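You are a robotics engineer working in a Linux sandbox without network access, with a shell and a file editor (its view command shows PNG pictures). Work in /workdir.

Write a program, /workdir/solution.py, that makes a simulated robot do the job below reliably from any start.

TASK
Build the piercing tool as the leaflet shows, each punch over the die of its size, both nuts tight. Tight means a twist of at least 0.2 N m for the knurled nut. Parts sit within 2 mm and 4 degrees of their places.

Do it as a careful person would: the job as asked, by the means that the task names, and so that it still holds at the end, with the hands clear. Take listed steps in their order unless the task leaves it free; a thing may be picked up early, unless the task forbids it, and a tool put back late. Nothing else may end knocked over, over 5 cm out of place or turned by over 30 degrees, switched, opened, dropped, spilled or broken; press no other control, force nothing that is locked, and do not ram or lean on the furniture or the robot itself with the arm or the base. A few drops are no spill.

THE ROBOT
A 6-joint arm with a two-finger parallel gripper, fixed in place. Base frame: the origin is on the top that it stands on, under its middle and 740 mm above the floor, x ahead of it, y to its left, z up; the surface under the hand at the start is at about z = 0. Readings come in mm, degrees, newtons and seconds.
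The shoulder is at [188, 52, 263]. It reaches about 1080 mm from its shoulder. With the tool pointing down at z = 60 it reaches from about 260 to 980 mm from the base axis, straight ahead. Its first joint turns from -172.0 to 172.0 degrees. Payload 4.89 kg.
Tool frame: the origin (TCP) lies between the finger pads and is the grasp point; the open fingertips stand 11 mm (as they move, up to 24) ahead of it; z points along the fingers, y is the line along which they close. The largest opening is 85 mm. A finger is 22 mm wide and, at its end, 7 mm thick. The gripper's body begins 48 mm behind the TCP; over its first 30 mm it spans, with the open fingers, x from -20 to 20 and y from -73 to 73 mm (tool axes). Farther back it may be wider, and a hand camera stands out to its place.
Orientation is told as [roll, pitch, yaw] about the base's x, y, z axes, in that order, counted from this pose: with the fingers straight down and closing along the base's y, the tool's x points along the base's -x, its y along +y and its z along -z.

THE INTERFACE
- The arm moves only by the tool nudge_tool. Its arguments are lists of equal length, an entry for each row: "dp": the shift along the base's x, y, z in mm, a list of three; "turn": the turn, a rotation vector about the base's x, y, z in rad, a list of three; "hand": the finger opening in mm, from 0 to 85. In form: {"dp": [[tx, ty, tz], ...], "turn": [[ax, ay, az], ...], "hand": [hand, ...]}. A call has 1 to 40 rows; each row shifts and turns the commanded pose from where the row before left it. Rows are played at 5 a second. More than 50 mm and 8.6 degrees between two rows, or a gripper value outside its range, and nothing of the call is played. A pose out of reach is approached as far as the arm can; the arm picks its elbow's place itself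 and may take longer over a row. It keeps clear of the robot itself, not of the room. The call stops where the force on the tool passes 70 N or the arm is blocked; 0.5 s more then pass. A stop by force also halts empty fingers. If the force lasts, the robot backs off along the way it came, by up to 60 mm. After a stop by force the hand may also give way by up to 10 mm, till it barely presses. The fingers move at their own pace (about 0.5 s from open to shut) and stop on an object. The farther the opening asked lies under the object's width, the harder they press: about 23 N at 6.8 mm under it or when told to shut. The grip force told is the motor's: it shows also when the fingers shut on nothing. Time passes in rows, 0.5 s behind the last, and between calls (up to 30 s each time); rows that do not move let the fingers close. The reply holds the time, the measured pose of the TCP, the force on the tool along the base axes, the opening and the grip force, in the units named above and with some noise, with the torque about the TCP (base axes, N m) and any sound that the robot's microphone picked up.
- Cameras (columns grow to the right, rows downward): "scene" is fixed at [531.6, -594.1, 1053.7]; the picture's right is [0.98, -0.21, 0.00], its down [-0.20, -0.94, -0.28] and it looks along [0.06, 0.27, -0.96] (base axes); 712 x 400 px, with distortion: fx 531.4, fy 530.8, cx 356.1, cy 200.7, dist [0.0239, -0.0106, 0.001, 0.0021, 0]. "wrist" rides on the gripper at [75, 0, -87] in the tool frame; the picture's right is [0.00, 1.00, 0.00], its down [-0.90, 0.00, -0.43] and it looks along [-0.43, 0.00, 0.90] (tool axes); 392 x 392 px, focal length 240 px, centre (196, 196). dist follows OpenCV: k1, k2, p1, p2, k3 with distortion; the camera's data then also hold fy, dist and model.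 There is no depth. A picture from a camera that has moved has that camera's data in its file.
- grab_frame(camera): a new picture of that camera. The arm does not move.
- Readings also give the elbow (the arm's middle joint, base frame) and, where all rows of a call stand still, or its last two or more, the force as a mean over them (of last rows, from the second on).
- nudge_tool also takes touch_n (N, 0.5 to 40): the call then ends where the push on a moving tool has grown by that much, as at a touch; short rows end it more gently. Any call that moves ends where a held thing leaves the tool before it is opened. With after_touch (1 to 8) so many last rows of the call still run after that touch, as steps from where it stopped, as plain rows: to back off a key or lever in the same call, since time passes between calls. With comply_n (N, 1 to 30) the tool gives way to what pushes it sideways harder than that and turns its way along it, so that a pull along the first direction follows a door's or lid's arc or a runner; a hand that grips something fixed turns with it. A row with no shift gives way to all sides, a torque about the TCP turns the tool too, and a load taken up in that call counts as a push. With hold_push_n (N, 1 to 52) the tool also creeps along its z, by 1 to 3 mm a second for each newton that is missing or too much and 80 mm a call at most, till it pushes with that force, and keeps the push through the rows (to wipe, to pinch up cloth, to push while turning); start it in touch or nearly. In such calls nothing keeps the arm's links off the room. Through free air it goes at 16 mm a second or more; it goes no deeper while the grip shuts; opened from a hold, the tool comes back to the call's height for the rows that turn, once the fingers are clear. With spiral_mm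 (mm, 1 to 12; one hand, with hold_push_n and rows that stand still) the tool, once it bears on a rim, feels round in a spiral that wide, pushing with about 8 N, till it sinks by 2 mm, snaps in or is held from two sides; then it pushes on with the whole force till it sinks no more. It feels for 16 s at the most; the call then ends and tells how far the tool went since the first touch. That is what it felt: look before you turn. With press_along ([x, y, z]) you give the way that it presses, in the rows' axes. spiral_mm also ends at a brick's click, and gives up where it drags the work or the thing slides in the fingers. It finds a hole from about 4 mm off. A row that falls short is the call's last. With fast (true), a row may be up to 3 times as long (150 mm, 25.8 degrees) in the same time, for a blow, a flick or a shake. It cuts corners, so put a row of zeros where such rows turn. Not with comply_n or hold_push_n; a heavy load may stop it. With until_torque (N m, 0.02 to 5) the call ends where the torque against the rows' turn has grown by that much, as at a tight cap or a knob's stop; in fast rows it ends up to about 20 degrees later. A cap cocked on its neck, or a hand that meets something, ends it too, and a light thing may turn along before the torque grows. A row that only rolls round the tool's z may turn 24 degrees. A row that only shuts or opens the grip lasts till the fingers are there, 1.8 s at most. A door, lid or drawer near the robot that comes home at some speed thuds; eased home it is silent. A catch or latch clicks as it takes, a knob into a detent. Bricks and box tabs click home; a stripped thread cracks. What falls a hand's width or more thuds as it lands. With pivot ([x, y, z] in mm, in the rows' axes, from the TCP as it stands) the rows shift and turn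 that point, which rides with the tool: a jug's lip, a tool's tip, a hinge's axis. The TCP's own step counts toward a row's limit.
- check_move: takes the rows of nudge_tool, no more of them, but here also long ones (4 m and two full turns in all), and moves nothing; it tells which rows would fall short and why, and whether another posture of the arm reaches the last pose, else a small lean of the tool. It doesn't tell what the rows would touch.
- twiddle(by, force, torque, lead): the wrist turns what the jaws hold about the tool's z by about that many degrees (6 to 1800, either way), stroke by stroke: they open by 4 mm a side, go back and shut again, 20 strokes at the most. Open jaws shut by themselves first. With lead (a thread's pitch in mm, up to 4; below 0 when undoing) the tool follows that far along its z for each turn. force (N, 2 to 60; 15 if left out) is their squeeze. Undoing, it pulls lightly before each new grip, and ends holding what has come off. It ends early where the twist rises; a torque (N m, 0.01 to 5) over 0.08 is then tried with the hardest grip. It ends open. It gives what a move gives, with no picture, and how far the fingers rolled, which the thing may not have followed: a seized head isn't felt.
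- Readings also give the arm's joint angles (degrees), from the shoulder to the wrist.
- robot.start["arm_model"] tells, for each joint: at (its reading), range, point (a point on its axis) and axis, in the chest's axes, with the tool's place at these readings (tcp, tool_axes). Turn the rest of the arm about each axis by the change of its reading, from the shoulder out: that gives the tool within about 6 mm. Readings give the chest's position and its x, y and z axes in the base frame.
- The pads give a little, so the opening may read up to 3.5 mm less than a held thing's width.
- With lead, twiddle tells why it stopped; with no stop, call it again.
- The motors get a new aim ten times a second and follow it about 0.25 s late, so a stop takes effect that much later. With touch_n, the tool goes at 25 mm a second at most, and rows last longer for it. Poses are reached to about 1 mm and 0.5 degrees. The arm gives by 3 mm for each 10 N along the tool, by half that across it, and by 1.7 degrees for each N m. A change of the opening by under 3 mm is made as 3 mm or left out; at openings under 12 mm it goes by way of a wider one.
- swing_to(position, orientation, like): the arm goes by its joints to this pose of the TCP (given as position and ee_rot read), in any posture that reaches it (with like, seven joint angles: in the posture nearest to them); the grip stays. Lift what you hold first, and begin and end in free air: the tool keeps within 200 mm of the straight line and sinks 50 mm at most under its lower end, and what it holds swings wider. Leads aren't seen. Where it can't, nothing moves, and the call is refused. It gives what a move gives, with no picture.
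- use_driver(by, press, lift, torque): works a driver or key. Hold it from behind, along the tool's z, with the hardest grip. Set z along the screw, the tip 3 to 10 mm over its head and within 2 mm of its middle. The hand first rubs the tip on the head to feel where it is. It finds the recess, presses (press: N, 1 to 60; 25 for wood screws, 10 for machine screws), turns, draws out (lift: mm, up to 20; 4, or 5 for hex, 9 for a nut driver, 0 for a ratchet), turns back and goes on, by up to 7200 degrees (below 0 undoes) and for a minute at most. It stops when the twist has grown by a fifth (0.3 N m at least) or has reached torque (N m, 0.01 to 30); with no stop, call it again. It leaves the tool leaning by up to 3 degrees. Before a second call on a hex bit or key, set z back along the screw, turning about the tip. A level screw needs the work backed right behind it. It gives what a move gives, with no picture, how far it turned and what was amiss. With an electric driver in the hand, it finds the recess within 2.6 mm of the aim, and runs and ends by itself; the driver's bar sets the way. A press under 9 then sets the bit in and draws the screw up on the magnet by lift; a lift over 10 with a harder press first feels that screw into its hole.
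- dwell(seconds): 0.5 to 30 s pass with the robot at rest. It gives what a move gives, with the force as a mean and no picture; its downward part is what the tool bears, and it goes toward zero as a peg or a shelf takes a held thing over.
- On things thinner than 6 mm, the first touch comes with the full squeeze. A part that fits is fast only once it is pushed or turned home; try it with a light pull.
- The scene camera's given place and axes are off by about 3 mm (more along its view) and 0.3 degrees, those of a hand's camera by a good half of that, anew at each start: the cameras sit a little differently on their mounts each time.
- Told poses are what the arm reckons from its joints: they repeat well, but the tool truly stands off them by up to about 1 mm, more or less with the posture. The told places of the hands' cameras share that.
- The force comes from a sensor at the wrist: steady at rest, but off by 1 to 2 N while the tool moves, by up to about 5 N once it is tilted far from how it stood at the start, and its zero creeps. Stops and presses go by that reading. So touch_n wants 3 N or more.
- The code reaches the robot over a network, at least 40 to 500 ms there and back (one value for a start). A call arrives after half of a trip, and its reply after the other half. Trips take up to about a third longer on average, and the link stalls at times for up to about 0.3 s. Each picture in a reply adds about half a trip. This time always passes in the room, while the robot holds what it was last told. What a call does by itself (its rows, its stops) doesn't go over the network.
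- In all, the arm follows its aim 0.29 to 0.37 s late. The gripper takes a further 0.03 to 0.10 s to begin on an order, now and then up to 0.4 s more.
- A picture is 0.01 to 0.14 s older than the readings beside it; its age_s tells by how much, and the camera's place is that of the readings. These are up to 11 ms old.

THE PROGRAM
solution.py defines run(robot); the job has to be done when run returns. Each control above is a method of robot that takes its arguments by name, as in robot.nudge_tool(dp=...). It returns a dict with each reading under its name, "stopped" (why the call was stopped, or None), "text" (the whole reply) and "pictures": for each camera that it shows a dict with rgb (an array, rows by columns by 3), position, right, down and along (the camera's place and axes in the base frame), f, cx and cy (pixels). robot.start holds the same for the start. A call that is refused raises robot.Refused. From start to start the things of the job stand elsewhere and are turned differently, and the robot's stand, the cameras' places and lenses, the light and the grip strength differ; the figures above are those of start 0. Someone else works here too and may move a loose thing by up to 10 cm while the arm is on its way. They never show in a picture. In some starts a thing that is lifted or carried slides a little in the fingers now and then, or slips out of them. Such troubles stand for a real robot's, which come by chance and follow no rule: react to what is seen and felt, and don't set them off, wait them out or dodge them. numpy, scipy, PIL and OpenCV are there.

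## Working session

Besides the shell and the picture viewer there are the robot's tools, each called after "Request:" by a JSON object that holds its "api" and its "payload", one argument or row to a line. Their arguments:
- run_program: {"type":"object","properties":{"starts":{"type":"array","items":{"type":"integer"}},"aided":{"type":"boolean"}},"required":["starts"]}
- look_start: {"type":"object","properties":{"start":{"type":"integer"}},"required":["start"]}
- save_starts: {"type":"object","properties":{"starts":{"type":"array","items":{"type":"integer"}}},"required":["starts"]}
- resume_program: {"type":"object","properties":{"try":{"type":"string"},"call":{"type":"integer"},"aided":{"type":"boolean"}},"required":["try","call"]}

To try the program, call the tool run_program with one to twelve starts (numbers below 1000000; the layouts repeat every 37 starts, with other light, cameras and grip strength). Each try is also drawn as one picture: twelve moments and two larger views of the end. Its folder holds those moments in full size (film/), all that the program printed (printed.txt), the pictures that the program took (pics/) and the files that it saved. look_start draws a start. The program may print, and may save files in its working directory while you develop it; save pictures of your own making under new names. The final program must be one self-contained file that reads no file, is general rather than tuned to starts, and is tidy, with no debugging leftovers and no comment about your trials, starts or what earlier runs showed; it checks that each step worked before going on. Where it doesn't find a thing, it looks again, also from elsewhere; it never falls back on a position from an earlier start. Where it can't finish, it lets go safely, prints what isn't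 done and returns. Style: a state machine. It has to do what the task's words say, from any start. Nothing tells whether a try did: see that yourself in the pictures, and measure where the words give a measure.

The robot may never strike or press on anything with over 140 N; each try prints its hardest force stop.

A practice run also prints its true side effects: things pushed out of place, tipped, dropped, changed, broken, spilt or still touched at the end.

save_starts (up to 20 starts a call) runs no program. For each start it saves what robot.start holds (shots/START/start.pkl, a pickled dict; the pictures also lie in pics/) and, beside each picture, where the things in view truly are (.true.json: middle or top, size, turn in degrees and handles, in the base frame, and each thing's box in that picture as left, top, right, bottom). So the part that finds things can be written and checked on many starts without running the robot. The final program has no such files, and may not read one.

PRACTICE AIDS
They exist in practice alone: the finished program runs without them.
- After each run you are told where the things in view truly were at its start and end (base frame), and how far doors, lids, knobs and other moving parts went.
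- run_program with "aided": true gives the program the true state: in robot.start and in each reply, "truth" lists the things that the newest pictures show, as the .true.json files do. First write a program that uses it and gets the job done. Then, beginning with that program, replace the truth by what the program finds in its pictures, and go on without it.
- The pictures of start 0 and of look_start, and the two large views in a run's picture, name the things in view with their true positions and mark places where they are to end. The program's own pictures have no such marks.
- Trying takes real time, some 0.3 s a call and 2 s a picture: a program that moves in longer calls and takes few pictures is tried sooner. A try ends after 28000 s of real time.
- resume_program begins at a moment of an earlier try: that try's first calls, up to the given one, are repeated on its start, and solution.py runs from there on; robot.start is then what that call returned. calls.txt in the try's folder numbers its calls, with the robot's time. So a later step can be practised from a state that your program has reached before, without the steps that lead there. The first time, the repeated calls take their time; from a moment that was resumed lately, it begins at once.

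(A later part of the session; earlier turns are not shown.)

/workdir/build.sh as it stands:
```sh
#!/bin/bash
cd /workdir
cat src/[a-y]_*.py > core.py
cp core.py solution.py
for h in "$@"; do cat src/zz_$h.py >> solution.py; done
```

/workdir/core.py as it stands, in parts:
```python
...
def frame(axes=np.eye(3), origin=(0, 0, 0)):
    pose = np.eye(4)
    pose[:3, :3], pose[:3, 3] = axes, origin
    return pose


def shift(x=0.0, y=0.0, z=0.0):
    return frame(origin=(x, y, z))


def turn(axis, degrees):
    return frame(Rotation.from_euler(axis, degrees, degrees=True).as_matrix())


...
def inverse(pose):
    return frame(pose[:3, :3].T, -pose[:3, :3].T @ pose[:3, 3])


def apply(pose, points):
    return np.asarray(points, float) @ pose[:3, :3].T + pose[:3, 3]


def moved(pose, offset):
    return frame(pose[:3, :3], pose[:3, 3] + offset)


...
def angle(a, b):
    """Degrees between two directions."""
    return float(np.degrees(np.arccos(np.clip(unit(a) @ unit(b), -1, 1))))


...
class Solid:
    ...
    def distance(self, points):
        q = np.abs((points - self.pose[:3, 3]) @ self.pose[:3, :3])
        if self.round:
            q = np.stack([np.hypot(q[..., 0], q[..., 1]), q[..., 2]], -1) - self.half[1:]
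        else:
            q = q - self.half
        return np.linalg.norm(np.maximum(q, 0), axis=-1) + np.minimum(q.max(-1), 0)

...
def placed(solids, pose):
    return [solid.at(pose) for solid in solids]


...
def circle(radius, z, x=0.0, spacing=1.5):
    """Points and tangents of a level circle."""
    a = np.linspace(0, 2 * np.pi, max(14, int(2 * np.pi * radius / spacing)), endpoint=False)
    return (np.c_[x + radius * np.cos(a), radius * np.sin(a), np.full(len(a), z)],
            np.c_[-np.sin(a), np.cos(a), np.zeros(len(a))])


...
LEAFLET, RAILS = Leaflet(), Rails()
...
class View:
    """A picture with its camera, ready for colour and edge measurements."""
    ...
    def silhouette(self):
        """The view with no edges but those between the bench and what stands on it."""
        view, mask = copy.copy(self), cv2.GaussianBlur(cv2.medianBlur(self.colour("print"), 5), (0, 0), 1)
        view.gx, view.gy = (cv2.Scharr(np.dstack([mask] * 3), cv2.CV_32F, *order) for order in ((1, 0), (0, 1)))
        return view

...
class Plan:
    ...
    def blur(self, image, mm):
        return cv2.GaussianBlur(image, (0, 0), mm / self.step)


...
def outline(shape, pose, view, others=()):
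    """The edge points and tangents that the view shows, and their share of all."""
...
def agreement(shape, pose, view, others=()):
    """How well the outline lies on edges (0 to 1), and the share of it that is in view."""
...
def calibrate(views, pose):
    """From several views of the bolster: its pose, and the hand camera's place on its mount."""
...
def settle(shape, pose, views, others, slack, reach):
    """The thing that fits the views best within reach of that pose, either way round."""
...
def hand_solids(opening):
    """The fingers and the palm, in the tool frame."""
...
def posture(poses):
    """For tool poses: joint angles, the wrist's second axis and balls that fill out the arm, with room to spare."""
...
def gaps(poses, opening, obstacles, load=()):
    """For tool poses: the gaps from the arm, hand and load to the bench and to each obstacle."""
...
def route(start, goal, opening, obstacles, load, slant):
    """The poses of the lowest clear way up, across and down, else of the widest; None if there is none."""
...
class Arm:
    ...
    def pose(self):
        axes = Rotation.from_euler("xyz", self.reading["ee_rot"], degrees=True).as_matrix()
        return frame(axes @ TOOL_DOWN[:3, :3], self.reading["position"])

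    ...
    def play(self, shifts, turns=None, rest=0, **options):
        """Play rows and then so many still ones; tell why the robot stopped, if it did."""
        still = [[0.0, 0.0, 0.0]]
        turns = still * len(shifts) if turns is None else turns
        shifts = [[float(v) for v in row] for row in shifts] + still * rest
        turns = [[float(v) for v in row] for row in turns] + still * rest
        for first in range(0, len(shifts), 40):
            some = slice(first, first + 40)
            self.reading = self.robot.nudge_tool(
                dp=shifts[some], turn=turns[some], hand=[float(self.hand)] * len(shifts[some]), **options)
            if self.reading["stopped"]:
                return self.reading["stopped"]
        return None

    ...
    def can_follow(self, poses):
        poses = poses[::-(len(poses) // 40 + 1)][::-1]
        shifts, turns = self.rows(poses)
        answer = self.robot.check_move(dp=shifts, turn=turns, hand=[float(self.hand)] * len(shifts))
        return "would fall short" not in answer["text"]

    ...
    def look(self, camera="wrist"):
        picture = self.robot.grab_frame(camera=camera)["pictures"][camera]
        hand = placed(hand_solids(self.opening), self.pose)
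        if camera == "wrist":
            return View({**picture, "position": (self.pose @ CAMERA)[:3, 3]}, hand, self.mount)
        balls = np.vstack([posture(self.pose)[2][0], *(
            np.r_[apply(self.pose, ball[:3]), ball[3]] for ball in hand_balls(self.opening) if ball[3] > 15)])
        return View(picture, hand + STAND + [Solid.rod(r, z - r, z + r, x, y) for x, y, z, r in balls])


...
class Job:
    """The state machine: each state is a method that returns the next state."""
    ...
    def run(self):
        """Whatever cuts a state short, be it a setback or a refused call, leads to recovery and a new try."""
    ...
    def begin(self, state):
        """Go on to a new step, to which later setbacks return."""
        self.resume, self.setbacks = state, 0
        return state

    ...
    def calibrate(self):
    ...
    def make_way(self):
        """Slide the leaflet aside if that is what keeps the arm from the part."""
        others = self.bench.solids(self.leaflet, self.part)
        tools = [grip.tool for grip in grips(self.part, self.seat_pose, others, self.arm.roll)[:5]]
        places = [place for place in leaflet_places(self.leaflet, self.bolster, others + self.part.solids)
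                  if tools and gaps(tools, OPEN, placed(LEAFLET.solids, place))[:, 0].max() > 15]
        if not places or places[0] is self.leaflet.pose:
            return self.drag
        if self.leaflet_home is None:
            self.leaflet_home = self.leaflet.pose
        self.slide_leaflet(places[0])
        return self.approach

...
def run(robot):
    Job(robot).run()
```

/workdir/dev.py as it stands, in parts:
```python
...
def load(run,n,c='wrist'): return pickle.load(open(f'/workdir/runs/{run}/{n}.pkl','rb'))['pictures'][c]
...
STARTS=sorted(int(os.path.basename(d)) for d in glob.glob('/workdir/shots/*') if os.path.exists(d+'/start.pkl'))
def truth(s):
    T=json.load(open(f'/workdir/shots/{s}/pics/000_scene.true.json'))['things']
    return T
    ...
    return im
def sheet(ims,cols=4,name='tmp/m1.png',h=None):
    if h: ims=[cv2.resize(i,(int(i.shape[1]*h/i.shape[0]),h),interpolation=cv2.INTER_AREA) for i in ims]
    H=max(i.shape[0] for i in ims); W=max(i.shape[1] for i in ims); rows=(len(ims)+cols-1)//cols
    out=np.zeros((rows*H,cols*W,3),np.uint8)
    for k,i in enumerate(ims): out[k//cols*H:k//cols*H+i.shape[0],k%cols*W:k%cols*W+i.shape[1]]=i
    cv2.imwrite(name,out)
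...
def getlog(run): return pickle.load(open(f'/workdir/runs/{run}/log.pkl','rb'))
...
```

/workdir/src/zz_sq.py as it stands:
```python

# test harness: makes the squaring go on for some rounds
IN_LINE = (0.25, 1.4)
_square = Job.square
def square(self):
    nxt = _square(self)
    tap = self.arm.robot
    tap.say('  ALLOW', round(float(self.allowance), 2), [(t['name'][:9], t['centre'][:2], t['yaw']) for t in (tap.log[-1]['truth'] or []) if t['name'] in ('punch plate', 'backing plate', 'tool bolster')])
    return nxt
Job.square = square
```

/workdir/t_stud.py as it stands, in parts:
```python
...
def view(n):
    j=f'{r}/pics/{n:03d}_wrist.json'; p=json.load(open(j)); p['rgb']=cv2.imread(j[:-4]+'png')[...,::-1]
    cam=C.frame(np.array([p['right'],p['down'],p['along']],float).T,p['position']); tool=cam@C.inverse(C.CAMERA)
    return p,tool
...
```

```bash
cd /workdir && cat >> src/zz_sq.py <<'EOF'
def _ti(self):
    return self.begin(self.square)
_ti.__name__ = 'tighten'; Job.tighten = _ti
square.__name__ = 'square'
EOF
./build.sh dev quick sq; ./py -c "import solution; print('ok')"
```

```text
ok
```

Request:
{"api": "run_program", "payload": {
  "starts": [187,195,191],
  "aided": true
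}}

```text
start 187: the program ran to its end; ended at 523 s after 383 calls; force stops 0; side effects: none; picture: runs/059_start187/film.png
truly, at the start (base frame, mm): guide pillar middle [240.0, -350.0, 48.0], turned 90.0 degrees; guide pillar middle [240.0, -305.0, 48.0], turned 90.0 degrees; small die bush middle [398.0, -185.0, 9.0], turned -11.0 degrees; medium die bush middle [326.0, -412.0, 9.0], turned -123.0 degrees; large die bush middle [232.0, -493.0, 9.0], turned 111.0 degrees; die plate middle [298.0, -830.0, 15.0], turned 90.0 degrees; stripper plate middle [446.0, -830.0, 15.0], turned 90.0 degrees; die spring middle [507.0, -547.0, 15.0], turned 97.0 degrees; die spring middle [247.0, -562.0, 15.0], turned 21.0 degrees; punch plate middle [169.0, -824.0, 24.0], turned -169.0 degrees; medium punch middle [296.0, -355.0, 27.0], turned 180.0 degrees; large punch middle [428.0, -530.0, 27.0], turned 131.0 degrees; backing plate middle [503.0, -745.0, 5.0], turned 89.0 degrees; knurled nut middle [453.0, -346.0, 9.0], turned 127.0 degrees; knurled nut middle [378.0, -394.0, 9.0], turned -138.0 degrees; tool bolster middle [330.0, -550.0, 11.0], turned 90.0 degrees
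truly, at the end (base frame, mm): guide pillar middle [330.0, -622.0, 48.0], turned 90.0 degrees; guide pillar middle [330.0, -478.0, 48.0], turned 90.0 degrees; die plate middle [331.0, -550.0, 27.0], turned 90.0 degrees; stripper plate middle [330.0, -550.0, 36.0], turned 90.0 degrees; punch plate middle [330.0, -550.0, 90.0], turned 90.0 degrees; backing plate middle [330.0, -550.0, 94.0], turned 90.0 degrees; knurled nut middle [330.0, -596.0, 114.0], turned 110.0 degrees; knurled nut middle [330.0, -504.0, 114.0], turned -154.0 degrees; tool bolster middle [330.0, -550.0, 11.0], turned 90.0 degrees; piercing tool leaflet middle [3.0, -512.0, 133.0], turned 95.0 degrees
The piercing tool is built and both nuts are tight.

start 195: the program ran to its end; ended at 667 s after 409 calls; force stops 0; side effects: none; picture: runs/059_start195/film.png
truly, at the start (base frame, mm): guide pillar middle [750.0, -240.0, 48.0], turned 0.0 degrees; guide pillar middle [795.0, -240.0, 48.0], turned 0.0 degrees; small die bush middle [467.0, -254.0, 9.0], turned -153.0 degrees; medium die bush middle [926.0, -296.0, 9.0], turned 151.0 degrees; large die bush middle [881.0, -178.0, 9.0], turned 173.0 degrees; die plate middle [269.0, -287.0, 15.0], turned 1.0 degrees; stripper plate middle [270.0, -446.0, 15.0], turned 0.0 degrees; die spring middle [598.0, -468.0, 15.0], turned -62.0 degrees; die spring middle [839.0, -426.0, 15.0], turned 57.0 degrees; punch plate middle [270.0, -224.0, 29.0], turned 0.0 degrees; small punch middle [885.0, -240.0, 31.0], turned 0.0 degrees; medium punch middle [1033.0, -347.0, 27.0], turned 81.0 degrees; large punch middle [850.0, -75.0, 27.0], turned 69.0 degrees; backing plate middle [270.0, -372.0, 15.0], turned 0.0 degrees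; knurled nut middle [703.0, -364.0, 9.0], turned 36.0 degrees; knurled nut middle [919.0, -497.0, 9.0], turned 133.0 degrees
truly, at the end (base frame, mm): guide pillar middle [622.0, -330.0, 48.0], turned -14.0 degrees; guide pillar middle [478.0, -330.0, 48.0], turned -31.0 degrees; die plate middle [550.0, -330.0, 27.0], turned 0.0 degrees; stripper plate middle [550.0, -330.0, 36.0], turned 0.0 degrees; die spring middle [623.0, -330.0, 56.0], turned 51.0 degrees; punch plate middle [550.0, -329.0, 90.0], turned 0.0 degrees; backing plate middle [550.0, -330.0, 94.0], turned 0.0 degrees; knurled nut middle [504.0, -329.0, 114.0], turned 22.0 degrees; knurled nut middle [596.0, -329.0, 114.0], turned 133.0 degrees; tool bolster middle [550.0, -330.0, 11.0], turned 0.0 degrees; piercing tool leaflet middle [584.0, -31.0, 133.0], turned -9.0 degrees
The piercing tool is built and both nuts are tight.

start 191: the program ran to its end; ended at 627 s after 367 calls; force stops 0; side effects: none; picture: runs/059_start191/film.png
truly, at the start (base frame, mm): guide pillar middle [750.0, -240.0, 48.0], turned 0.0 degrees; guide pillar middle [795.0, -240.0, 48.0], turned 0.0 degrees; small die bush middle [614.0, -155.0, 9.0], turned -64.0 degrees; medium die bush middle [990.0, -301.0, 9.0], turned 18.0 degrees; large die bush middle [624.0, -212.0, 9.0], turned -136.0 degrees; die plate middle [271.0, -304.0, 15.0], turned 4.0 degrees; stripper plate middle [270.0, -446.0, 15.0], turned 0.0 degrees; die spring middle [609.0, -513.0, 15.0], turned 95.0 degrees; die spring middle [1041.0, -345.0, 15.0], turned 67.0 degrees; punch plate middle [269.0, -227.0, 29.0], turned -1.0 degrees; small punch middle [885.0, -240.0, 31.0], turned 0.0 degrees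; medium punch middle [812.0, -407.0, 27.0], turned -63.0 degrees; large punch middle [900.0, -391.0, 27.0], turned -120.0 degrees; backing plate middle [454.0, -469.0, 5.0], turned -128.0 degrees; knurled nut middle [653.0, -410.0, 9.0], turned 177.0 degrees; knurled nut middle [899.0, -332.0, 9.0], turned -113.0 degrees
truly, at the end (base frame, mm): guide pillar middle [478.0, -330.0, 48.0], turned -31.0 degrees; guide pillar middle [622.0, -330.0, 48.0], turned -14.0 degrees; die plate middle [550.0, -330.0, 27.0], turned 0.0 degrees; stripper plate middle [550.0, -330.0, 36.0], turned 0.0 degrees; die spring middle [623.0, -330.0, 56.0], turned 51.0 degrees; punch plate middle [550.0, -330.0, 90.0], turned 0.0 degrees; backing plate middle [551.0, -330.0, 94.0], turned 180.0 degrees; knurled nut middle [596.0, -330.0, 114.0], turned 176.0 degrees; knurled nut middle [504.0, -329.0, 114.0], turned -132.0 degrees; tool bolster middle [550.0, -330.0, 11.0], turned 0.0 degrees; piercing tool leaflet middle [626.0, 8.0, 133.0], turned -2.0 degrees
The piercing tool is built and both nuts are tight.
```

```bash
cd /workdir && cp tmp/v058_clean.py solution.py; for s in 187 195 191; do echo "=== $s"; sed -n '/== 17 /,$p' runs/059_start$s/trace.txt | grep -E 'ALLOW|!!|real|EXC' | cut -c1-230; done
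```

```text
=== 187
  ALLOW 0.0 [('punch pla', [331.0, -550.0], 90.0), ('backing p', [331.0, -550.0], 90.0), ('tool bols', [330.0, -550.0], 90.0)]
  ALLOW 0.63 [('punch pla', [331.0, -550.0], 90.0), ('backing p', [331.0, -550.0], 90.0), ('tool bols', [330.0, -550.0], 90.0)]
  ALLOW 1.1 [('punch pla', [331.0, -550.0], 90.0), ('backing p', [331.0, -550.0], 90.0), ('tool bols', [330.0, -550.0], 90.0)]
  ALLOW 1.04 [('punch pla', [330.0, -551.0], 90.0), ('backing p', [330.0, -551.0], 90.0), ('tool bols', [330.0, -550.0], 90.0)]
  ALLOW 1.04 [('punch pla', [330.0, -550.0], 90.0), ('backing p', [330.0, -550.0], 90.0), ('tool bols', [330.0, -550.0], 90.0)]
real 751 cpu 38 sim 523.3
=== 195
  ALLOW 0.0 [('punch pla', [549.0, -330.0], 0.0), ('backing p', [549.0, -331.0], 0.0)]
  ALLOW 0.55 [('punch pla', [550.0, -330.0], 0.0), ('backing p', [550.0, -331.0], 0.0)]
  ALLOW 0.04 [('punch pla', [550.0, -329.0], 0.0), ('backing p', [550.0, -330.0], 0.0)]
  ALLOW 0.55 [('punch pla', [550.0, -330.0], 0.0), ('backing p', [550.0, -330.0], 0.0)]
  ALLOW 0.11 [('punch pla', [550.0, -329.0], 0.0), ('backing p', [550.0, -330.0], 0.0)]
  ALLOW 0.11 [('punch pla', [550.0, -329.0], 0.0), ('backing p', [550.0, -330.0], 0.0)]
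real 901 cpu 58 sim 666.4
=== 191
  ALLOW 0.0 [('punch pla', [550.0, -330.0], 0.0), ('backing p', [550.0, -330.0], 180.0)]
  ALLOW 0.12 [('punch pla', [550.0, -330.0], 0.0), ('backing p', [550.0, -330.0], 180.0)]
  ALLOW 0.1 [('punch pla', [550.0, -330.0], 0.0), ('backing p', [550.0, -330.0], 180.0)]
  ALLOW 0.1 [('punch pla', [550.0, -330.0], 0.0), ('backing p', [551.0, -330.0], 180.0)]
real 819 cpu 37 sim 626.7
```

```bash
cd /workdir && ./py - <<'EOF'
from dev import *
for s in STARTS:
    if s%37==6: print(s,[(t['centre'],t['yaw']) for t in truth(s) if 'leaflet' in t['name']])
L=getlog('059_start191'); last=None
for e in L:
    T=[(t['centre'],t['yaw']) for t in e['truth'] or [] if 'leaflet' in t['name']]
    if T and T!=last: print(e['n'],e['tag'],T); last=T
EOF
grep -l "" runs/*_start{6,43,80,117,154}/printed.txt 2>/dev/null; grep -E '!!|blocked|heard|fixtures|find_leaflet|survey' runs/059_start191/trace.txt | cut -c1-220
```

```text
6 []
43 []
1005 []
runs/015_start6/printed.txt
runs/018_start6/printed.txt
runs/037_start80/printed.txt
runs/040_start117/printed.txt
runs/048_start154/printed.txt
  find_leaflet #5-8 [(array([623.6, -87.5]), 0.66)]
  survey #23-72 ([0.94, np.float64(0.65), 0.42], 16, '0.87 0.81 0.79 0.74 0.60 0.57 0.55 0.76 0.76 0.84 0.81 0.76 0.75 0.72 0.70 0.64')
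```

```bash
cd /workdir && ./py - <<'EOF'
from dev import *
ims=[]
for r in ('058_start191','059_start191'):
    f=sorted(glob.glob(f'runs/{r}/film/*.png'))
    for k in (0,-1):
        im=cv2.imread(f[k]); cv2.putText(im,r+' '+os.path.basename(f[k]),(4,16),0,0.55,(0,255,255),2); ims.append(im)
sheet(ims,2,'tmp/m1.png')
EOF
```

```text
(no output)
```

View /workdir/tmp/m1.png

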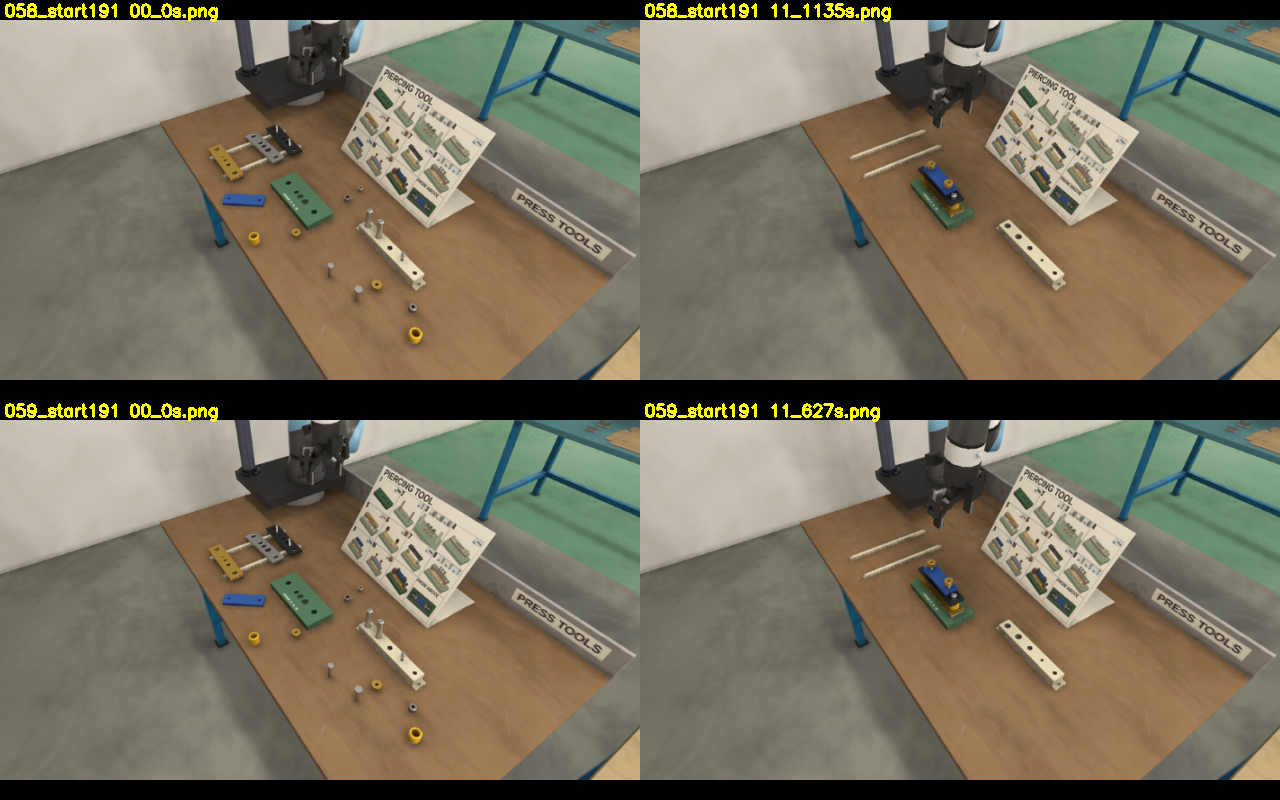

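```bash
cd /workdir && cat > t_knock.py <<'EOF'
# usage: t_knock.py run_start -> the leaflet's place in each wrist picture that shows it, and the arm's modelled gap to it
from dev import *; import core as C, sys
np.set_printoptions(precision=1,suppress=True,linewidth=200)
r=sys.argv[1]; x,y,yaw=map(float,sys.argv[2:5]); L=C.shift(x,y,0)@C.turn('z',yaw)
for f in sorted(glob.glob(f'{r}/pics/*wrist.json')):
    p=json.load(open(f)); p['rgb']=cv2.imread(f[:-4]+'png')[...,::-1]
    tool=C.frame(np.array([p['right'],p['down'],p['along']],float).T,p['position'])@C.inverse(C.CAMERA)
    v=C.View(p,C.placed(C.hand_solids(60),tool)); share=C.outline(C.LEAFLET,L,v,())[2]
    g=C.gaps(tool,60,C.placed(C.LEAFLET.solids,L))[0,0]; s=''
    if share>0.12:
        vs=v.silhouette(); s=' '.join(f'{C.agreement(C.LEAFLET,C.moved(L,(0,dy,0)),vs)[0]:.2f}' for dy in (-3,0,3,6,9,12,15,18))
    print(os.path.basename(f)[:3],tool[:3,3],'lean',round(C.angle(tool[:3,2],-C.UP)),'gap',round(g,1),s)
EOF
./py - <<'EOF'
from dev import *
import core as C
e=[e for e in getlog('059_start191') if e['tag']=='sight'][0]; print(e['fixtures'][0][1][:3,3],np.degrees(np.arctan2(e['fixtures'][0][1][1,0],e['fixtures'][0][1][0,0])))
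fs=sorted(glob.glob('runs/058_start191/film/*.png')); ims=[]
for f in fs:
    im=cv2.imread(f); print(im.shape) if not ims else 0
    c=cv2.resize(im[30:260,250:560],None,fx=1.25,fy=1.25); cv2.putText(c,os.path.basename(f),(4,16),0,0.55,(0,255,255),2); cv2.circle(c,(int((473-250)*1.25),int((202-30)*1.25)),3,(0,0,255),-1); ims.append(c)
sheet(ims,4,'tmp/m1.png')
EOF
```

```text
[ 6.23477280e+02 -8.75314889e+01 -4.20135269e-02] -1.6994650048103304
(400, 640, 3)
```

View /workdir/tmp/m1.png

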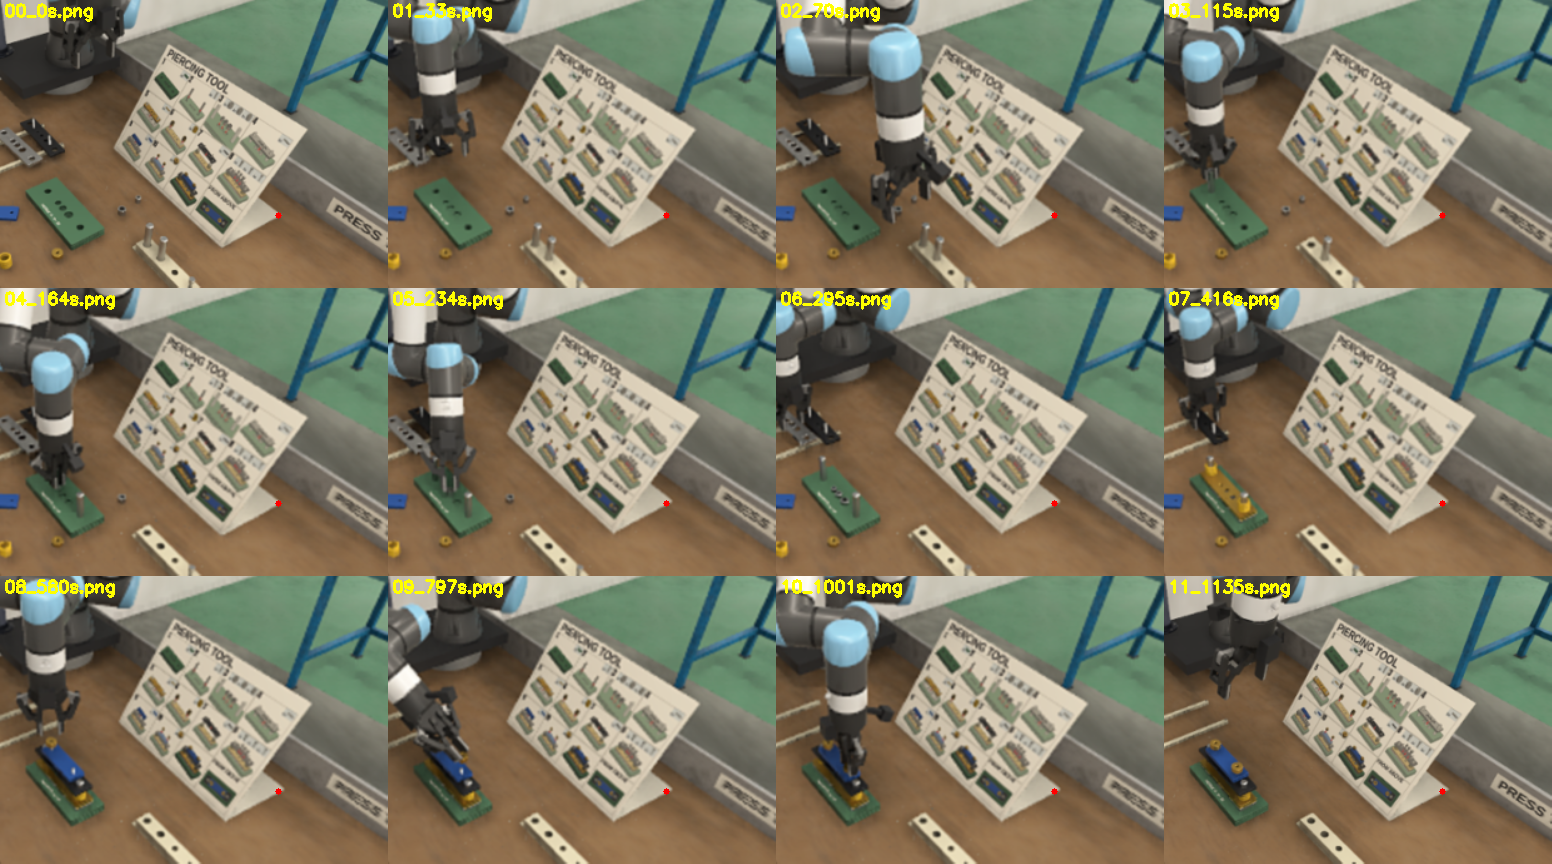

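```bash
cd /workdir && timeout 400 ./py t_knock.py runs/058_start191 623.5 -87.5 -1.7 | sed -n '24,52p'; awk '$2>=160 && $2<=240' runs/058_start191/calls.txt | awk '{printf "%s:%s(%s) ", $1,$4,$2} END{print ""}' | sed 's/nudge_tool/n/g; s/check_move/c/g; s/grab_frame/G/g'
```

```text
088 [ 750.6 -238.7  137.5] lean 0 gap 40.0 0.06 0.10 0.00 0.00 0.00 0.00 0.00 0.00
096 [ 478.2 -328.4  126.4] lean 0 gap 40.0 
104 [ 478.4 -329.2  151.8] lean 0 gap 40.0 
108 [ 795.2 -238.2  137.1] lean 0 gap 40.0 0.02 0.22 0.00 0.00 0.00 0.00 0.00 0.00
115 [ 623.2 -329.6  128. ] lean 0 gap 40.0 
124 [ 622.6 -328.6  151.9] lean 0 gap 40.0 
127 [ 615.4 -153.8   90.9] lean 0 gap 40.0 0.00 0.02 0.00 0.00 0.00 0.00 0.00 0.00
134 [ 526.8 -328.6   76.7] lean 0 gap 40.0 
143 [ 527.2 -328.5   91.7] lean 0 gap 40.0 
146 [ 985.7 -299.7   92.8] lean 20 gap 40.0 
157 [ 986.8 -298.    92.9] lean 20 gap 40.0 
163 [ 999.7 -290.1   92.6] lean 30 gap 33.8 
170 [ 543.3 -325.4   78.6] lean 30 gap 40.0 
182 [ 541.7 -325.4   95. ] lean 30 gap 40.0 
185 [ 623.9 -212.    89.4] lean 0 gap 40.0 0.00 0.00 0.00 0.00 0.00 0.16 0.29 0.00
192 [ 574.  -329.7   77. ] lean 0 gap 40.0 
207 [ 574.2 -329.2   90.6] lean 0 gap 40.0 
210 [ 271.7 -303.    87.3] lean 2 gap 40.0 
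217 [ 549.6 -389.4  134.8] lean 0 gap 40.0 
225 [ 549.7 -329.6   85.6] lean 1 gap 40.0 
228 [ 271.1 -444.6   86.2] lean 0 gap 40.0 
235 [ 550.4 -389.7  134.9] lean 0 gap 40.0 
242 [ 550.3 -329.3   96.1] lean 0 gap 40.0 
246 [ 609.8 -513.1   89.3] lean 0 gap 40.0 
252 [ 478.4 -329.4  141.5] lean 0 gap 40.0 
260 [ 480.  -329.7  129.2] lean 1 gap 40.0 
263 [1032.6 -339.9   91.1] lean 38 gap 40.0 
270 [ 615.7 -325.8  143.5] lean 38 gap 40.0 
277 [ 615.  -325.   132.8] lean 38 gap 40.0 
111:n(161.5) 112:G(161.9) 113:n(164.2) 114:n(166.0) 115:n(169.5) 116:n(171.3) 117:n(172.7) 118:n(174.1) 119:G(174.4) 120:c(176.3) 121:n(180.8) 122:G(181.1) 123:n(185.0) 124:n(187.1) 125:n(189.4) 126:n(191.0) 127:n(192.6) 128:n(194.1) 129:c(195.6) 130:n(200.8) 131:G(201.2) 132:n(203.5) 133:n(204.9) 134:c(206.3) 135:n(208.6) 136:G(208.9) 137:n(213.1) 138:n(215.1) 139:n(216.3) 140:c(216.9) 141:n(221.8) 142:G(222.1) 143:n(224.3) 144:n(226.1) 145:n(228.3) 146:n(230.1) 147:n(232.3) 148:n(234.2) 149:n(238.0) 150:n(239.8) 
```

```bash
cd /workdir && cat > t_k2.py <<'EOF'
from dev import *; import core as C, sys
np.set_printoptions(precision=1,suppress=True,linewidth=200)
r='runs/058_start191'; L=C.shift(623.5,-87.5,0)@C.turn('z',-1.7); S=C.placed(C.LEAFLET.solids,L)
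def get(n):
    f=f'{r}/pics/{n:03d}_wrist.json'; p=json.load(open(f)); p['rgb']=cv2.imread(f[:-4]+'png')[...,::-1]
    return p,C.frame(np.array([p['right'],p['down'],p['along']],float).T,p['position'])@C.inverse(C.CAMERA)
def rep(tag,T):
    j,_,b=C.posture(T); d=S[0].distance(b[0,:,:3])-b[0,:,3]; k=d.argmin(); print(tag,T[:3,3],'joints',j[0],'ball',k,b[0,k],'gap',round(d[k],1),'in leaflet',C.apply(C.inverse(L@C.LEAFLET.board),b[0,k,:3]))
for n in (146,157,163,263):
    p,T=get(n); print(n,'z axis',T[:3,2])
    for dz in (0,30,45,60,66): rep(f'   -{dz}',C.moved(T,(0,0,-dz)))
for a,b in ((143,146),(163,170),(182,185),(124,127),(127,134)):
    A,B=get(a)[1],get(b)[1]
    if a in (163,127): A=C.moved(A,(0,0,-32))
    path=C.route(A,B,30,S,(),0); g=C.gaps(path,30,S)[:,0]; print(a,b,len(path),g.min(),path[int(g.argmin())][:3,3])
F=[int(os.path.basename(f)[:3]) for f in sorted(glob.glob(f'{r}/pics/*wrist.json'))]; print(F[:26])
V=[C.View(get(n)[0],C.placed(C.hand_solids(85),get(n)[1])) for n in F[1:24]]
B,m=C.calibrate(V[2:7],C.shift(550,-330,0)); V=[C.View(get(n)[0],C.placed(C.hand_solids(85),get(n)[1]),m) for n in F[3:23]]
t=C.settle(C.LEAFLET,L,[v.silhouette() for v in V],(),C.LEVEL,12); print(t.pose[:3,3],t.score)
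EOF
timeout 300 ./py t_k2.py; ./py - <<'EOF'
from dev import *
ims=[]
for n in (146,157,163,170):
    im=cv2.imread(f'runs/058_start191/pics/{n}_wrist.png'); cv2.putText(im,str(n),(4,16),0,0.55,(0,255,255),2); ims.append(im)
sheet(ims,4,'tmp/m1.png')
EOF
```

```text
146 z axis [ 0.3  0.  -0.9]
   -0 [ 985.7 -299.7   92.8] joints [-28.3  73.8  29.9 121.5  80.3 153.3] ball 41 [351.3   0.  337.7  45. ] gap 73.4 in leaflet [-274.7  330.    93.5]
   -30 [ 985.7 -299.7   62.8] joints [-28.3  75.8  30.1 123.8  80.3 153.3] ball 42 [369.   -9.5 332.8  45. ] gap 67.1 in leaflet [-256.7  321.4   99. ]
   -45 [ 985.7 -299.7   47.8] joints [-28.3  77.   30.  124.8  80.3 153.3] ball 42 [370.2 -10.2 327.3  45. ] gap 63.7 in leaflet [-255.5  316.2   96.8]
   -60 [ 985.7 -299.7   32.8] joints [-28.3  78.2  29.7 125.8  80.3 153.3] ball 42 [371.4 -10.8 321.4  45. ] gap 60.2 in leaflet [-254.3  310.8   94.4]
   -66 [ 985.7 -299.7   26.8] joints [-28.3  78.7  29.6 126.1  80.3 153.3] ball 42 [371.8 -11.  318.9  45. ] gap 58.8 in leaflet [-253.8  308.5   93.4]
157 z axis [ 0.3 -0.2 -0.9]
   -0 [ 986.8 -298.    92.9] joints [-25.3  74.   29.8 123.5  91.6   4.3] ball 42 [367.    7.4 341.6  45. ] gap 64.0 in leaflet [-259.2  337.2   88.6]
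   -30 [ 986.8 -298.    62.9] joints [-25.3  76.1  29.9 125.8  91.6   4.3] ball 42 [369.4   6.2 331.5  45. ] gap 56.5 in leaflet [-256.8  327.9   84.6]
   -45 [ 986.8 -298.    47.9] joints [-25.3  77.3  29.8 126.8  91.6   4.3] ball 42 [370.6   5.7 325.9  45. ] gap 52.5 in leaflet [-255.5  322.8   82.3]
   -60 [ 986.8 -298.    32.9] joints [-25.3  78.5  29.5 127.7  91.6   4.3] ball 42 [371.8   5.1 319.9  45. ] gap 48.6 in leaflet [-254.4  317.3   79.8]
   -66 [ 986.8 -298.    26.9] joints [-25.3  79.   29.3 128.1  91.6   4.3] ball 42 [372.2   4.9 317.4  45. ] gap 47.0 in leaflet [-253.9  315.    78.8]
163 z axis [ 0.3 -0.4 -0.9]
   -0 [ 999.7 -290.1   92.6] joints [-20.5  77.9  25.5 127.5 108.5  35.3] ball 28 [439.2   5.6 338.8  61. ] gap 33.8 in leaflet [-187.   335.    86.9]
   -30 [ 999.7 -290.1   62.6] joints [-20.5  80.2  25.1 129.5 108.5  35.3] ball 28 [441.8   4.6 324.3  61. ] gap 23.3 in leaflet [-184.4  321.9   80.6]
   -45 [ 999.7 -290.1   47.6] joints [-20.5  81.5  24.7 130.3 108.5  35.3] ball 28 [443.    4.2 316.2  61. ] gap 18.0 in leaflet [-183.1  314.6   77. ]
   -60 [ 999.7 -290.1   32.6] joints [-20.5  82.9  24.  131.  108.5  35.3] ball 28 [444.1   3.8 307.4  61. ] gap 12.7 in leaflet [-182.   306.8   73. ]
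   -66 [ 999.7 -290.1   26.6] joints [-20.5  83.5  23.6 131.3 108.5  35.3] ball 28 [444.5   3.6 303.7  61. ] gap 10.7 in leaflet [-181.6  303.5   71.4]
263 z axis [ 0.6 -0.2 -0.8]
   -0 [1032.6 -339.9   91.1] joints [-28.8  79.7  27.8 144.6  81.4 -11.1] ball 42 [372.5 -14.1 314.2  45. ] gap 58.4 in leaflet [-253.1  302.9   93.8]
   -30 [1032.6 -339.9   61.1] joints [-28.8  82.4  26.5 146.1  81.4 -11.1] ball 42 [374.4 -15.2 300.6  45. ] gap 52.2 in leaflet [-251.2  290.6   88. ]
   -45 [1032.6 -339.9   46.1] joints [-28.8  83.9  25.6 146.7  81.4 -11.1] ball 42 [375.2 -15.6 293.1  45. ] gap 48.8 in leaflet [-250.4  283.8   84.7]
   -60 [1032.6 -339.9   31.1] joints [-28.8  85.6  24.5 147.1  81.4 -11.1] ball 42 [375.8 -15.9 285.1  45. ] gap 45.3 in leaflet [-249.7  276.6   81.1]
   -66 [1032.6 -339.9   25.1] joints [-28.8  86.2  23.9 147.3  81.4 -11.1] ball 42 [376.  -16.1 281.7  45. ] gap 43.8 in leaflet [-249.5  273.7   79.6]
143 146 12 40.0 [ 570.4 -336.4   92.3]
163 170 15 28.223022877932536 [ 999.7 -290.1   76.4]
182 185 6 40.0 [ 563.  -301.1   94.3]
124 127 5 40.0 [ 625.7 -286.2  137.7]
127 134 8 40.0 [ 615.4 -153.8   74.4]
[0, 5, 9, 13, 17, 20, 24, 28, 35, 38, 42, 45, 49, 52, 56, 59, 63, 66, 70, 73, 77, 80, 84, 88, 96, 104]
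[614.5 -87.3  -0. ] 0.7936786059678324
```

```bash
cd /workdir && cat > t_leafmove.py <<'EOF'
# usage: t_leafmove.py run... -> whether the leaflet's print moved between the first film frame and the later ones
import sys,glob,cv2,numpy as np
for pat in sys.argv[1:]:
  for r in sorted(glob.glob(f'runs/{pat}_start*')):
    f=sorted(glob.glob(r+'/film/*.png'))
    if len(f)<2: continue
    G=[cv2.cvtColor(cv2.imread(x),cv2.COLOR_BGR2GRAY) for x in f]
    P=cv2.goodFeaturesToTrack(G[0],500,0.03,4); out=[]
    for g in G[1:]:
        Q,st,err=cv2.calcOpticalFlowPyrLK(G[0],g,P,None,winSize=(13,13),maxLevel=2)
        ok=(st[:,0]==1)&(err[:,0]<7); d=(Q-P)[ok,0]; m=np.linalg.norm(d,axis=1)>0.7
        out.append(f'{np.median(np.linalg.norm(d[m],axis=1)):.1f}' if m.sum()>=25 else '.')
    if any(o!='.' for o in out[-4:]): print(r,' '.join(out),[x.split('_')[-1][:-4] for x in f[1:]][[o!='.' for o in out].index(True)])
EOF
timeout 400 ./py t_leafmove.py 036 037 038 039 040 048 049 054 055 056 058 059
```

```text
runs/037_start75 2.5 5.6 5.6 5.7 5.6 5.5 5.8 6.3 6.4 7.1 7.6 21s
runs/037_start77 . . . . . . . . 1.0 1.1 1.1 376s
runs/037_start79 . 1.2 1.4 1.5 2.3 1.5 1.5 1.8 3.6 3.2 3.1 65s
runs/037_start90 . . . . . . . 0.8 . . 0.8 288s
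runs/039_start108 . 2.3 2.8 . 2.6 2.5 2.1 2.5 2.6 2.6 . 57s
runs/040_start112 3.4 . 6.1 5.8 5.9 5.9 5.9 6.4 6.5 6.4 . 33s
runs/040_start114 . . . . . . . 1.0 0.9 0.9 1.0 357s
runs/040_start122 2.4 1.9 2.5 2.6 2.5 2.4 2.4 2.2 2.3 2.3 2.7 34s
runs/048_start149 3.8 5.7 5.8 6.1 5.9 7.5 7.4 7.5 7.7 7.4 . 25s
runs/048_start156 . . . . . . . . 0.9 0.8 0.9 910s
runs/048_start159 . 1.7 1.9 1.8 3.6 3.8 4.3 2.8 4.6 2.5 2.5 46s
runs/049_start164 . . . . 4.5 4.6 4.8 4.4 4.4 4.5 4.4 176s
runs/049_start165 . 1.5 1.2 1.3 1.2 2.1 3.2 3.1 . 3.1 . 60s
runs/054_start1 2.4 6.0 . 5.8 6.0 6.9 6.8 6.8 7.2 7.2 7.5 37s
runs/054_start26 . 3.2 4.0 3.3 3.3 3.2 3.3 9.6 8.3 9.3 8.3 60s
runs/054_start28 . 5.0 5.5 5.6 5.9 5.5 4.6 5.3 7.0 6.6 6.6 55s
runs/054_start3 . . . . . . . . . 2.5 . 504s
runs/055_start176 7.8 . 7.2 7.6 7.8 7.8 7.7 7.4 7.5 7.5 . 31s
runs/055_start182 . 1.8 . 1.3 1.4 1.7 1.4 1.7 1.2 1.3 . 70s
runs/056_start176 3.9 7.2 . 7.6 7.6 7.0 7.5 7.3 7.4 7.4 . 31s
runs/058_start186 1.0 4.5 5.2 4.9 4.9 6.1 6.0 6.0 6.0 6.0 5.9 35s
runs/058_start188 . . . . . . 1.6 1.3 1.3 . 1.3 319s
runs/058_start191 . . . . 4.0 4.0 4.0 4.0 4.0 4.0 4.1 234s
runs/058_start196 . 1.4 . 1.5 1.5 1.4 1.6 1.1 1.4 1.4 . 56s
```

```bash
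cd /workdir && cat > t_leafmove.py <<'EOF'
# usage: t_leafmove.py run... -> whether the leaflet's print moved between the first film frame and the later ones
import sys,glob,cv2,numpy as np
n=0
for pat in sys.argv[1:]:
  for r in sorted(glob.glob(f'runs/{pat}_start*')):
    f=sorted(glob.glob(r+'/film/*.png'))
    if len(f)<2: continue
    I=[cv2.imread(x) for x in f]; G=[cv2.cvtColor(i,cv2.COLOR_BGR2GRAY) for i in I]; n+=1
    P=cv2.goodFeaturesToTrack(G[0],900,0.02,3); xy=P[:,0]; lum=cv2.blur(G[0],(21,21))[xy[:,1].astype(int),xy[:,0].astype(int)]
    near=np.linalg.norm(xy[:,None]-xy,axis=2)<45; c=((near*(lum>np.median(lum))).sum(1)).argmax(); P=P[near[c]]; out=[]
    for g in G[1:]:
        Q,st,err=cv2.calcOpticalFlowPyrLK(G[0],g,P,None,winSize=(11,11),maxLevel=2)
        ok=(st[:,0]==1)&(err[:,0]<8); d=np.linalg.norm(np.median((Q-P)[ok,0],0)) if ok.sum()>=15 else np.nan
        out.append('?' if np.isnan(d) else f'{d:.1f}' if d>0.4 else '.')
    if any(o not in '.?' for o in out[-4:]) or set(out[-6:])=={'?'}: print(r,' '.join(out),[x.split('_')[-1][:-4] for x in f[1:]][[o not in '.' for o in out].index(True)])
print(n,'runs')
EOF
timeout 400 ./py t_leafmove.py 036 037 038 039 040 048 049 054 055 056 058 059
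```

```text
runs/037_start75 2.5 5.7 5.9 5.8 5.8 5.6 ? 6.5 6.5 7.2 7.8 21s
runs/037_start77 . . . ? . . . . 0.8 0.8 0.8 111s
runs/037_start79 . 1.4 1.3 1.1 2.6 1.6 1.8 2.0 4.1 3.7 3.7 65s
runs/037_start90 . . . . . . 0.5 0.5 0.5 0.6 0.6 231s
runs/037_start91 ? 3.5 3.5 ? ? ? ? ? ? ? ? 24s
runs/039_start108 . 2.3 2.5 ? 2.4 2.4 2.2 2.4 2.4 2.3 ? 57s
runs/039_start96 . . . . . . ? ? . 0.7 0.8 340s
runs/039_start97 . . . . . 0.6 0.6 0.6 0.6 0.6 ? 272s
runs/040_start112 3.3 ? ? 5.8 5.8 5.9 5.9 6.3 6.5 6.3 ? 33s
runs/040_start114 ? . ? . . . . 0.8 0.8 0.8 0.8 20s
runs/040_start115 ? ? ? ? ? ? ? ? ? ? ? 20s
runs/040_start122 2.8 2.3 2.8 2.8 2.9 2.8 2.7 2.6 2.7 2.8 3.0 34s
runs/048_start149 3.9 5.9 5.9 6.2 6.0 7.6 7.6 7.6 8.0 7.5 ? 25s
runs/048_start156 . . . . . . . . 0.7 0.6 0.7 910s
runs/048_start159 . ? 3.6 3.3 4.3 4.2 4.4 4.0 4.4 4.1 4.0 46s
runs/049_start164 . ? . . 3.7 4.1 4.1 4.1 4.1 4.1 4.0 56s
runs/049_start165 . 1.1 1.0 1.0 0.9 3.4 3.5 3.8 ? 4.0 ? 60s
runs/054_start1 2.4 6.0 6.1 6.0 6.1 7.1 7.2 7.1 7.1 7.2 7.4 37s
runs/054_start17 ? 2.1 ? ? ? ? ? ? 6.7 ? ? 38s
runs/054_start26 . 3.8 4.0 3.4 3.4 3.4 3.4 10.2 9.2 10.0 8.9 60s
runs/054_start28 . 5.8 6.1 6.8 6.2 6.2 5.3 5.9 6.5 6.3 6.4 55s
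runs/054_start3 ? ? . . ? ? . ? ? 2.6 ? 21s
runs/055_start174 ? ? ? ? ? ? ? ? ? ? ? 33s
runs/055_start176 8.0 7.6 7.3 7.8 8.0 8.0 7.8 7.7 7.7 7.7 ? 31s
runs/055_start182 . 1.7 1.8 1.3 1.4 1.5 1.3 1.5 1.3 1.3 2.1 70s
runs/055_start190 . ? 0.9 1.0 ? ? ? ? ? ? ? 71s
runs/055_start201 . . . . ? ? ? ? ? ? 1.4 168s
runs/056_start176 4.0 7.6 ? 7.7 7.7 7.4 7.6 7.5 7.5 7.5 ? 31s
runs/056_start190 . ? 1.4 1.4 ? ? ? ? ? ? ? 71s
runs/058_start186 1.0 4.9 4.9 4.8 4.8 6.0 6.0 6.0 5.9 5.9 6.0 35s
runs/058_start188 . . . . . . 1.4 1.1 1.2 1.4 1.1 319s
runs/058_start191 . . . . 4.2 4.2 4.2 4.2 4.2 4.2 4.2 234s
runs/058_start196 . 1.2 0.9 1.1 1.2 1.1 1.2 1.0 1.1 1.1 ? 56s
96 runs
```

```bash
cd /workdir && ./build.sh && awk 'length>120' solution.py | wc -l && ./py -c "import solution; print('ok')" ; wc -l solution.py; cp solution.py tmp/v060_clean.py; rm -rf tmp/src_v060; cp -r src tmp/src_v060; md5sum solution.py; diff tmp/v058_clean.py solution.py
```

```text
0
ok
2083 solution.py
f0d12806b538d216cf8283ab6c2ffb1f  solution.py
1522a1523
> IN_LINE = (0.9, 1.4)    # how far the upper plates may be off at first, and at the most
1542a1544
>         self.allowance = 0.0            # how far to the side the hand has to go to leave the upper plates in line
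2006c2008
<         """Tightening twists the upper plates on the pillars; turn them back in line with the bolster."""
---
>         """Tightening twists the upper plates on the pillars; move them back till they are seen to be in line."""
2008,2010c2010,2014
<         plate = next(thing for thing in bench.built if thing.shape is PUNCH_PLATE)
<         view = self.look_at(plate.middle, 210)
<         for thing in (self.bolster, plate) if view else ():
---
>         plate, backing = (thing for thing in bench.built if thing.shape in (PUNCH_PLATE, BACKING))
>         view = self.look_at(plate.middle, 210 + 10 * (self.setbacks % 4))
>         if not view:
>             raise Setback("there is no clear way to look at the tool")
>         for thing in (self.bolster, plate, backing):
2012,2014c2016,2018
<         true = self.bolster.pose @ shift(z=PLATE_Z)
<         ends = [(x, 0, 0) for x in PILLAR_X]
<         if np.abs(apply(plate.pose, ends) - apply(true, ends))[:, :2].max() < 0.9 or self.setbacks > 2:
---
>         true, ends = self.bolster.pose @ shift(z=PLATE_Z), np.outer(PILLAR_X, (1, 0, 0))
>         *ends_off, backing_off = apply(inverse(true), [*apply(plate.pose, ends), backing.middle]) - [*ends, (0, 0, 0)]
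>         if np.abs([*ends_off, 0.8 * backing_off])[:, :2].max() < np.interp(self.setbacks, (2, 8), IN_LINE):
2016c2020,2022
<         grips = spun(np.eye(4), (0, 180)) @ grip_frame(PUNCH_PLATE.width, PUNCH_PLATE.holds[0])
---
>         if self.setbacks:
>             self.allowance = np.clip(self.allowance - 0.3 * (sum(ends_off) + backing_off)[1], -2.5, 2.5)
>         grips = spun(shift(y=self.allowance), (0, 180)) @ grip_frame(PUNCH_PLATE.width, PUNCH_PLATE.holds[0])
2025c2031
<         plate.pose = true
---
>         plate.pose, backing.pose = true, true @ inverse(plate.pose) @ backing.pose
2062a2069
>         left += ["lining up the upper plates"] if self.resume == self.square else []
```

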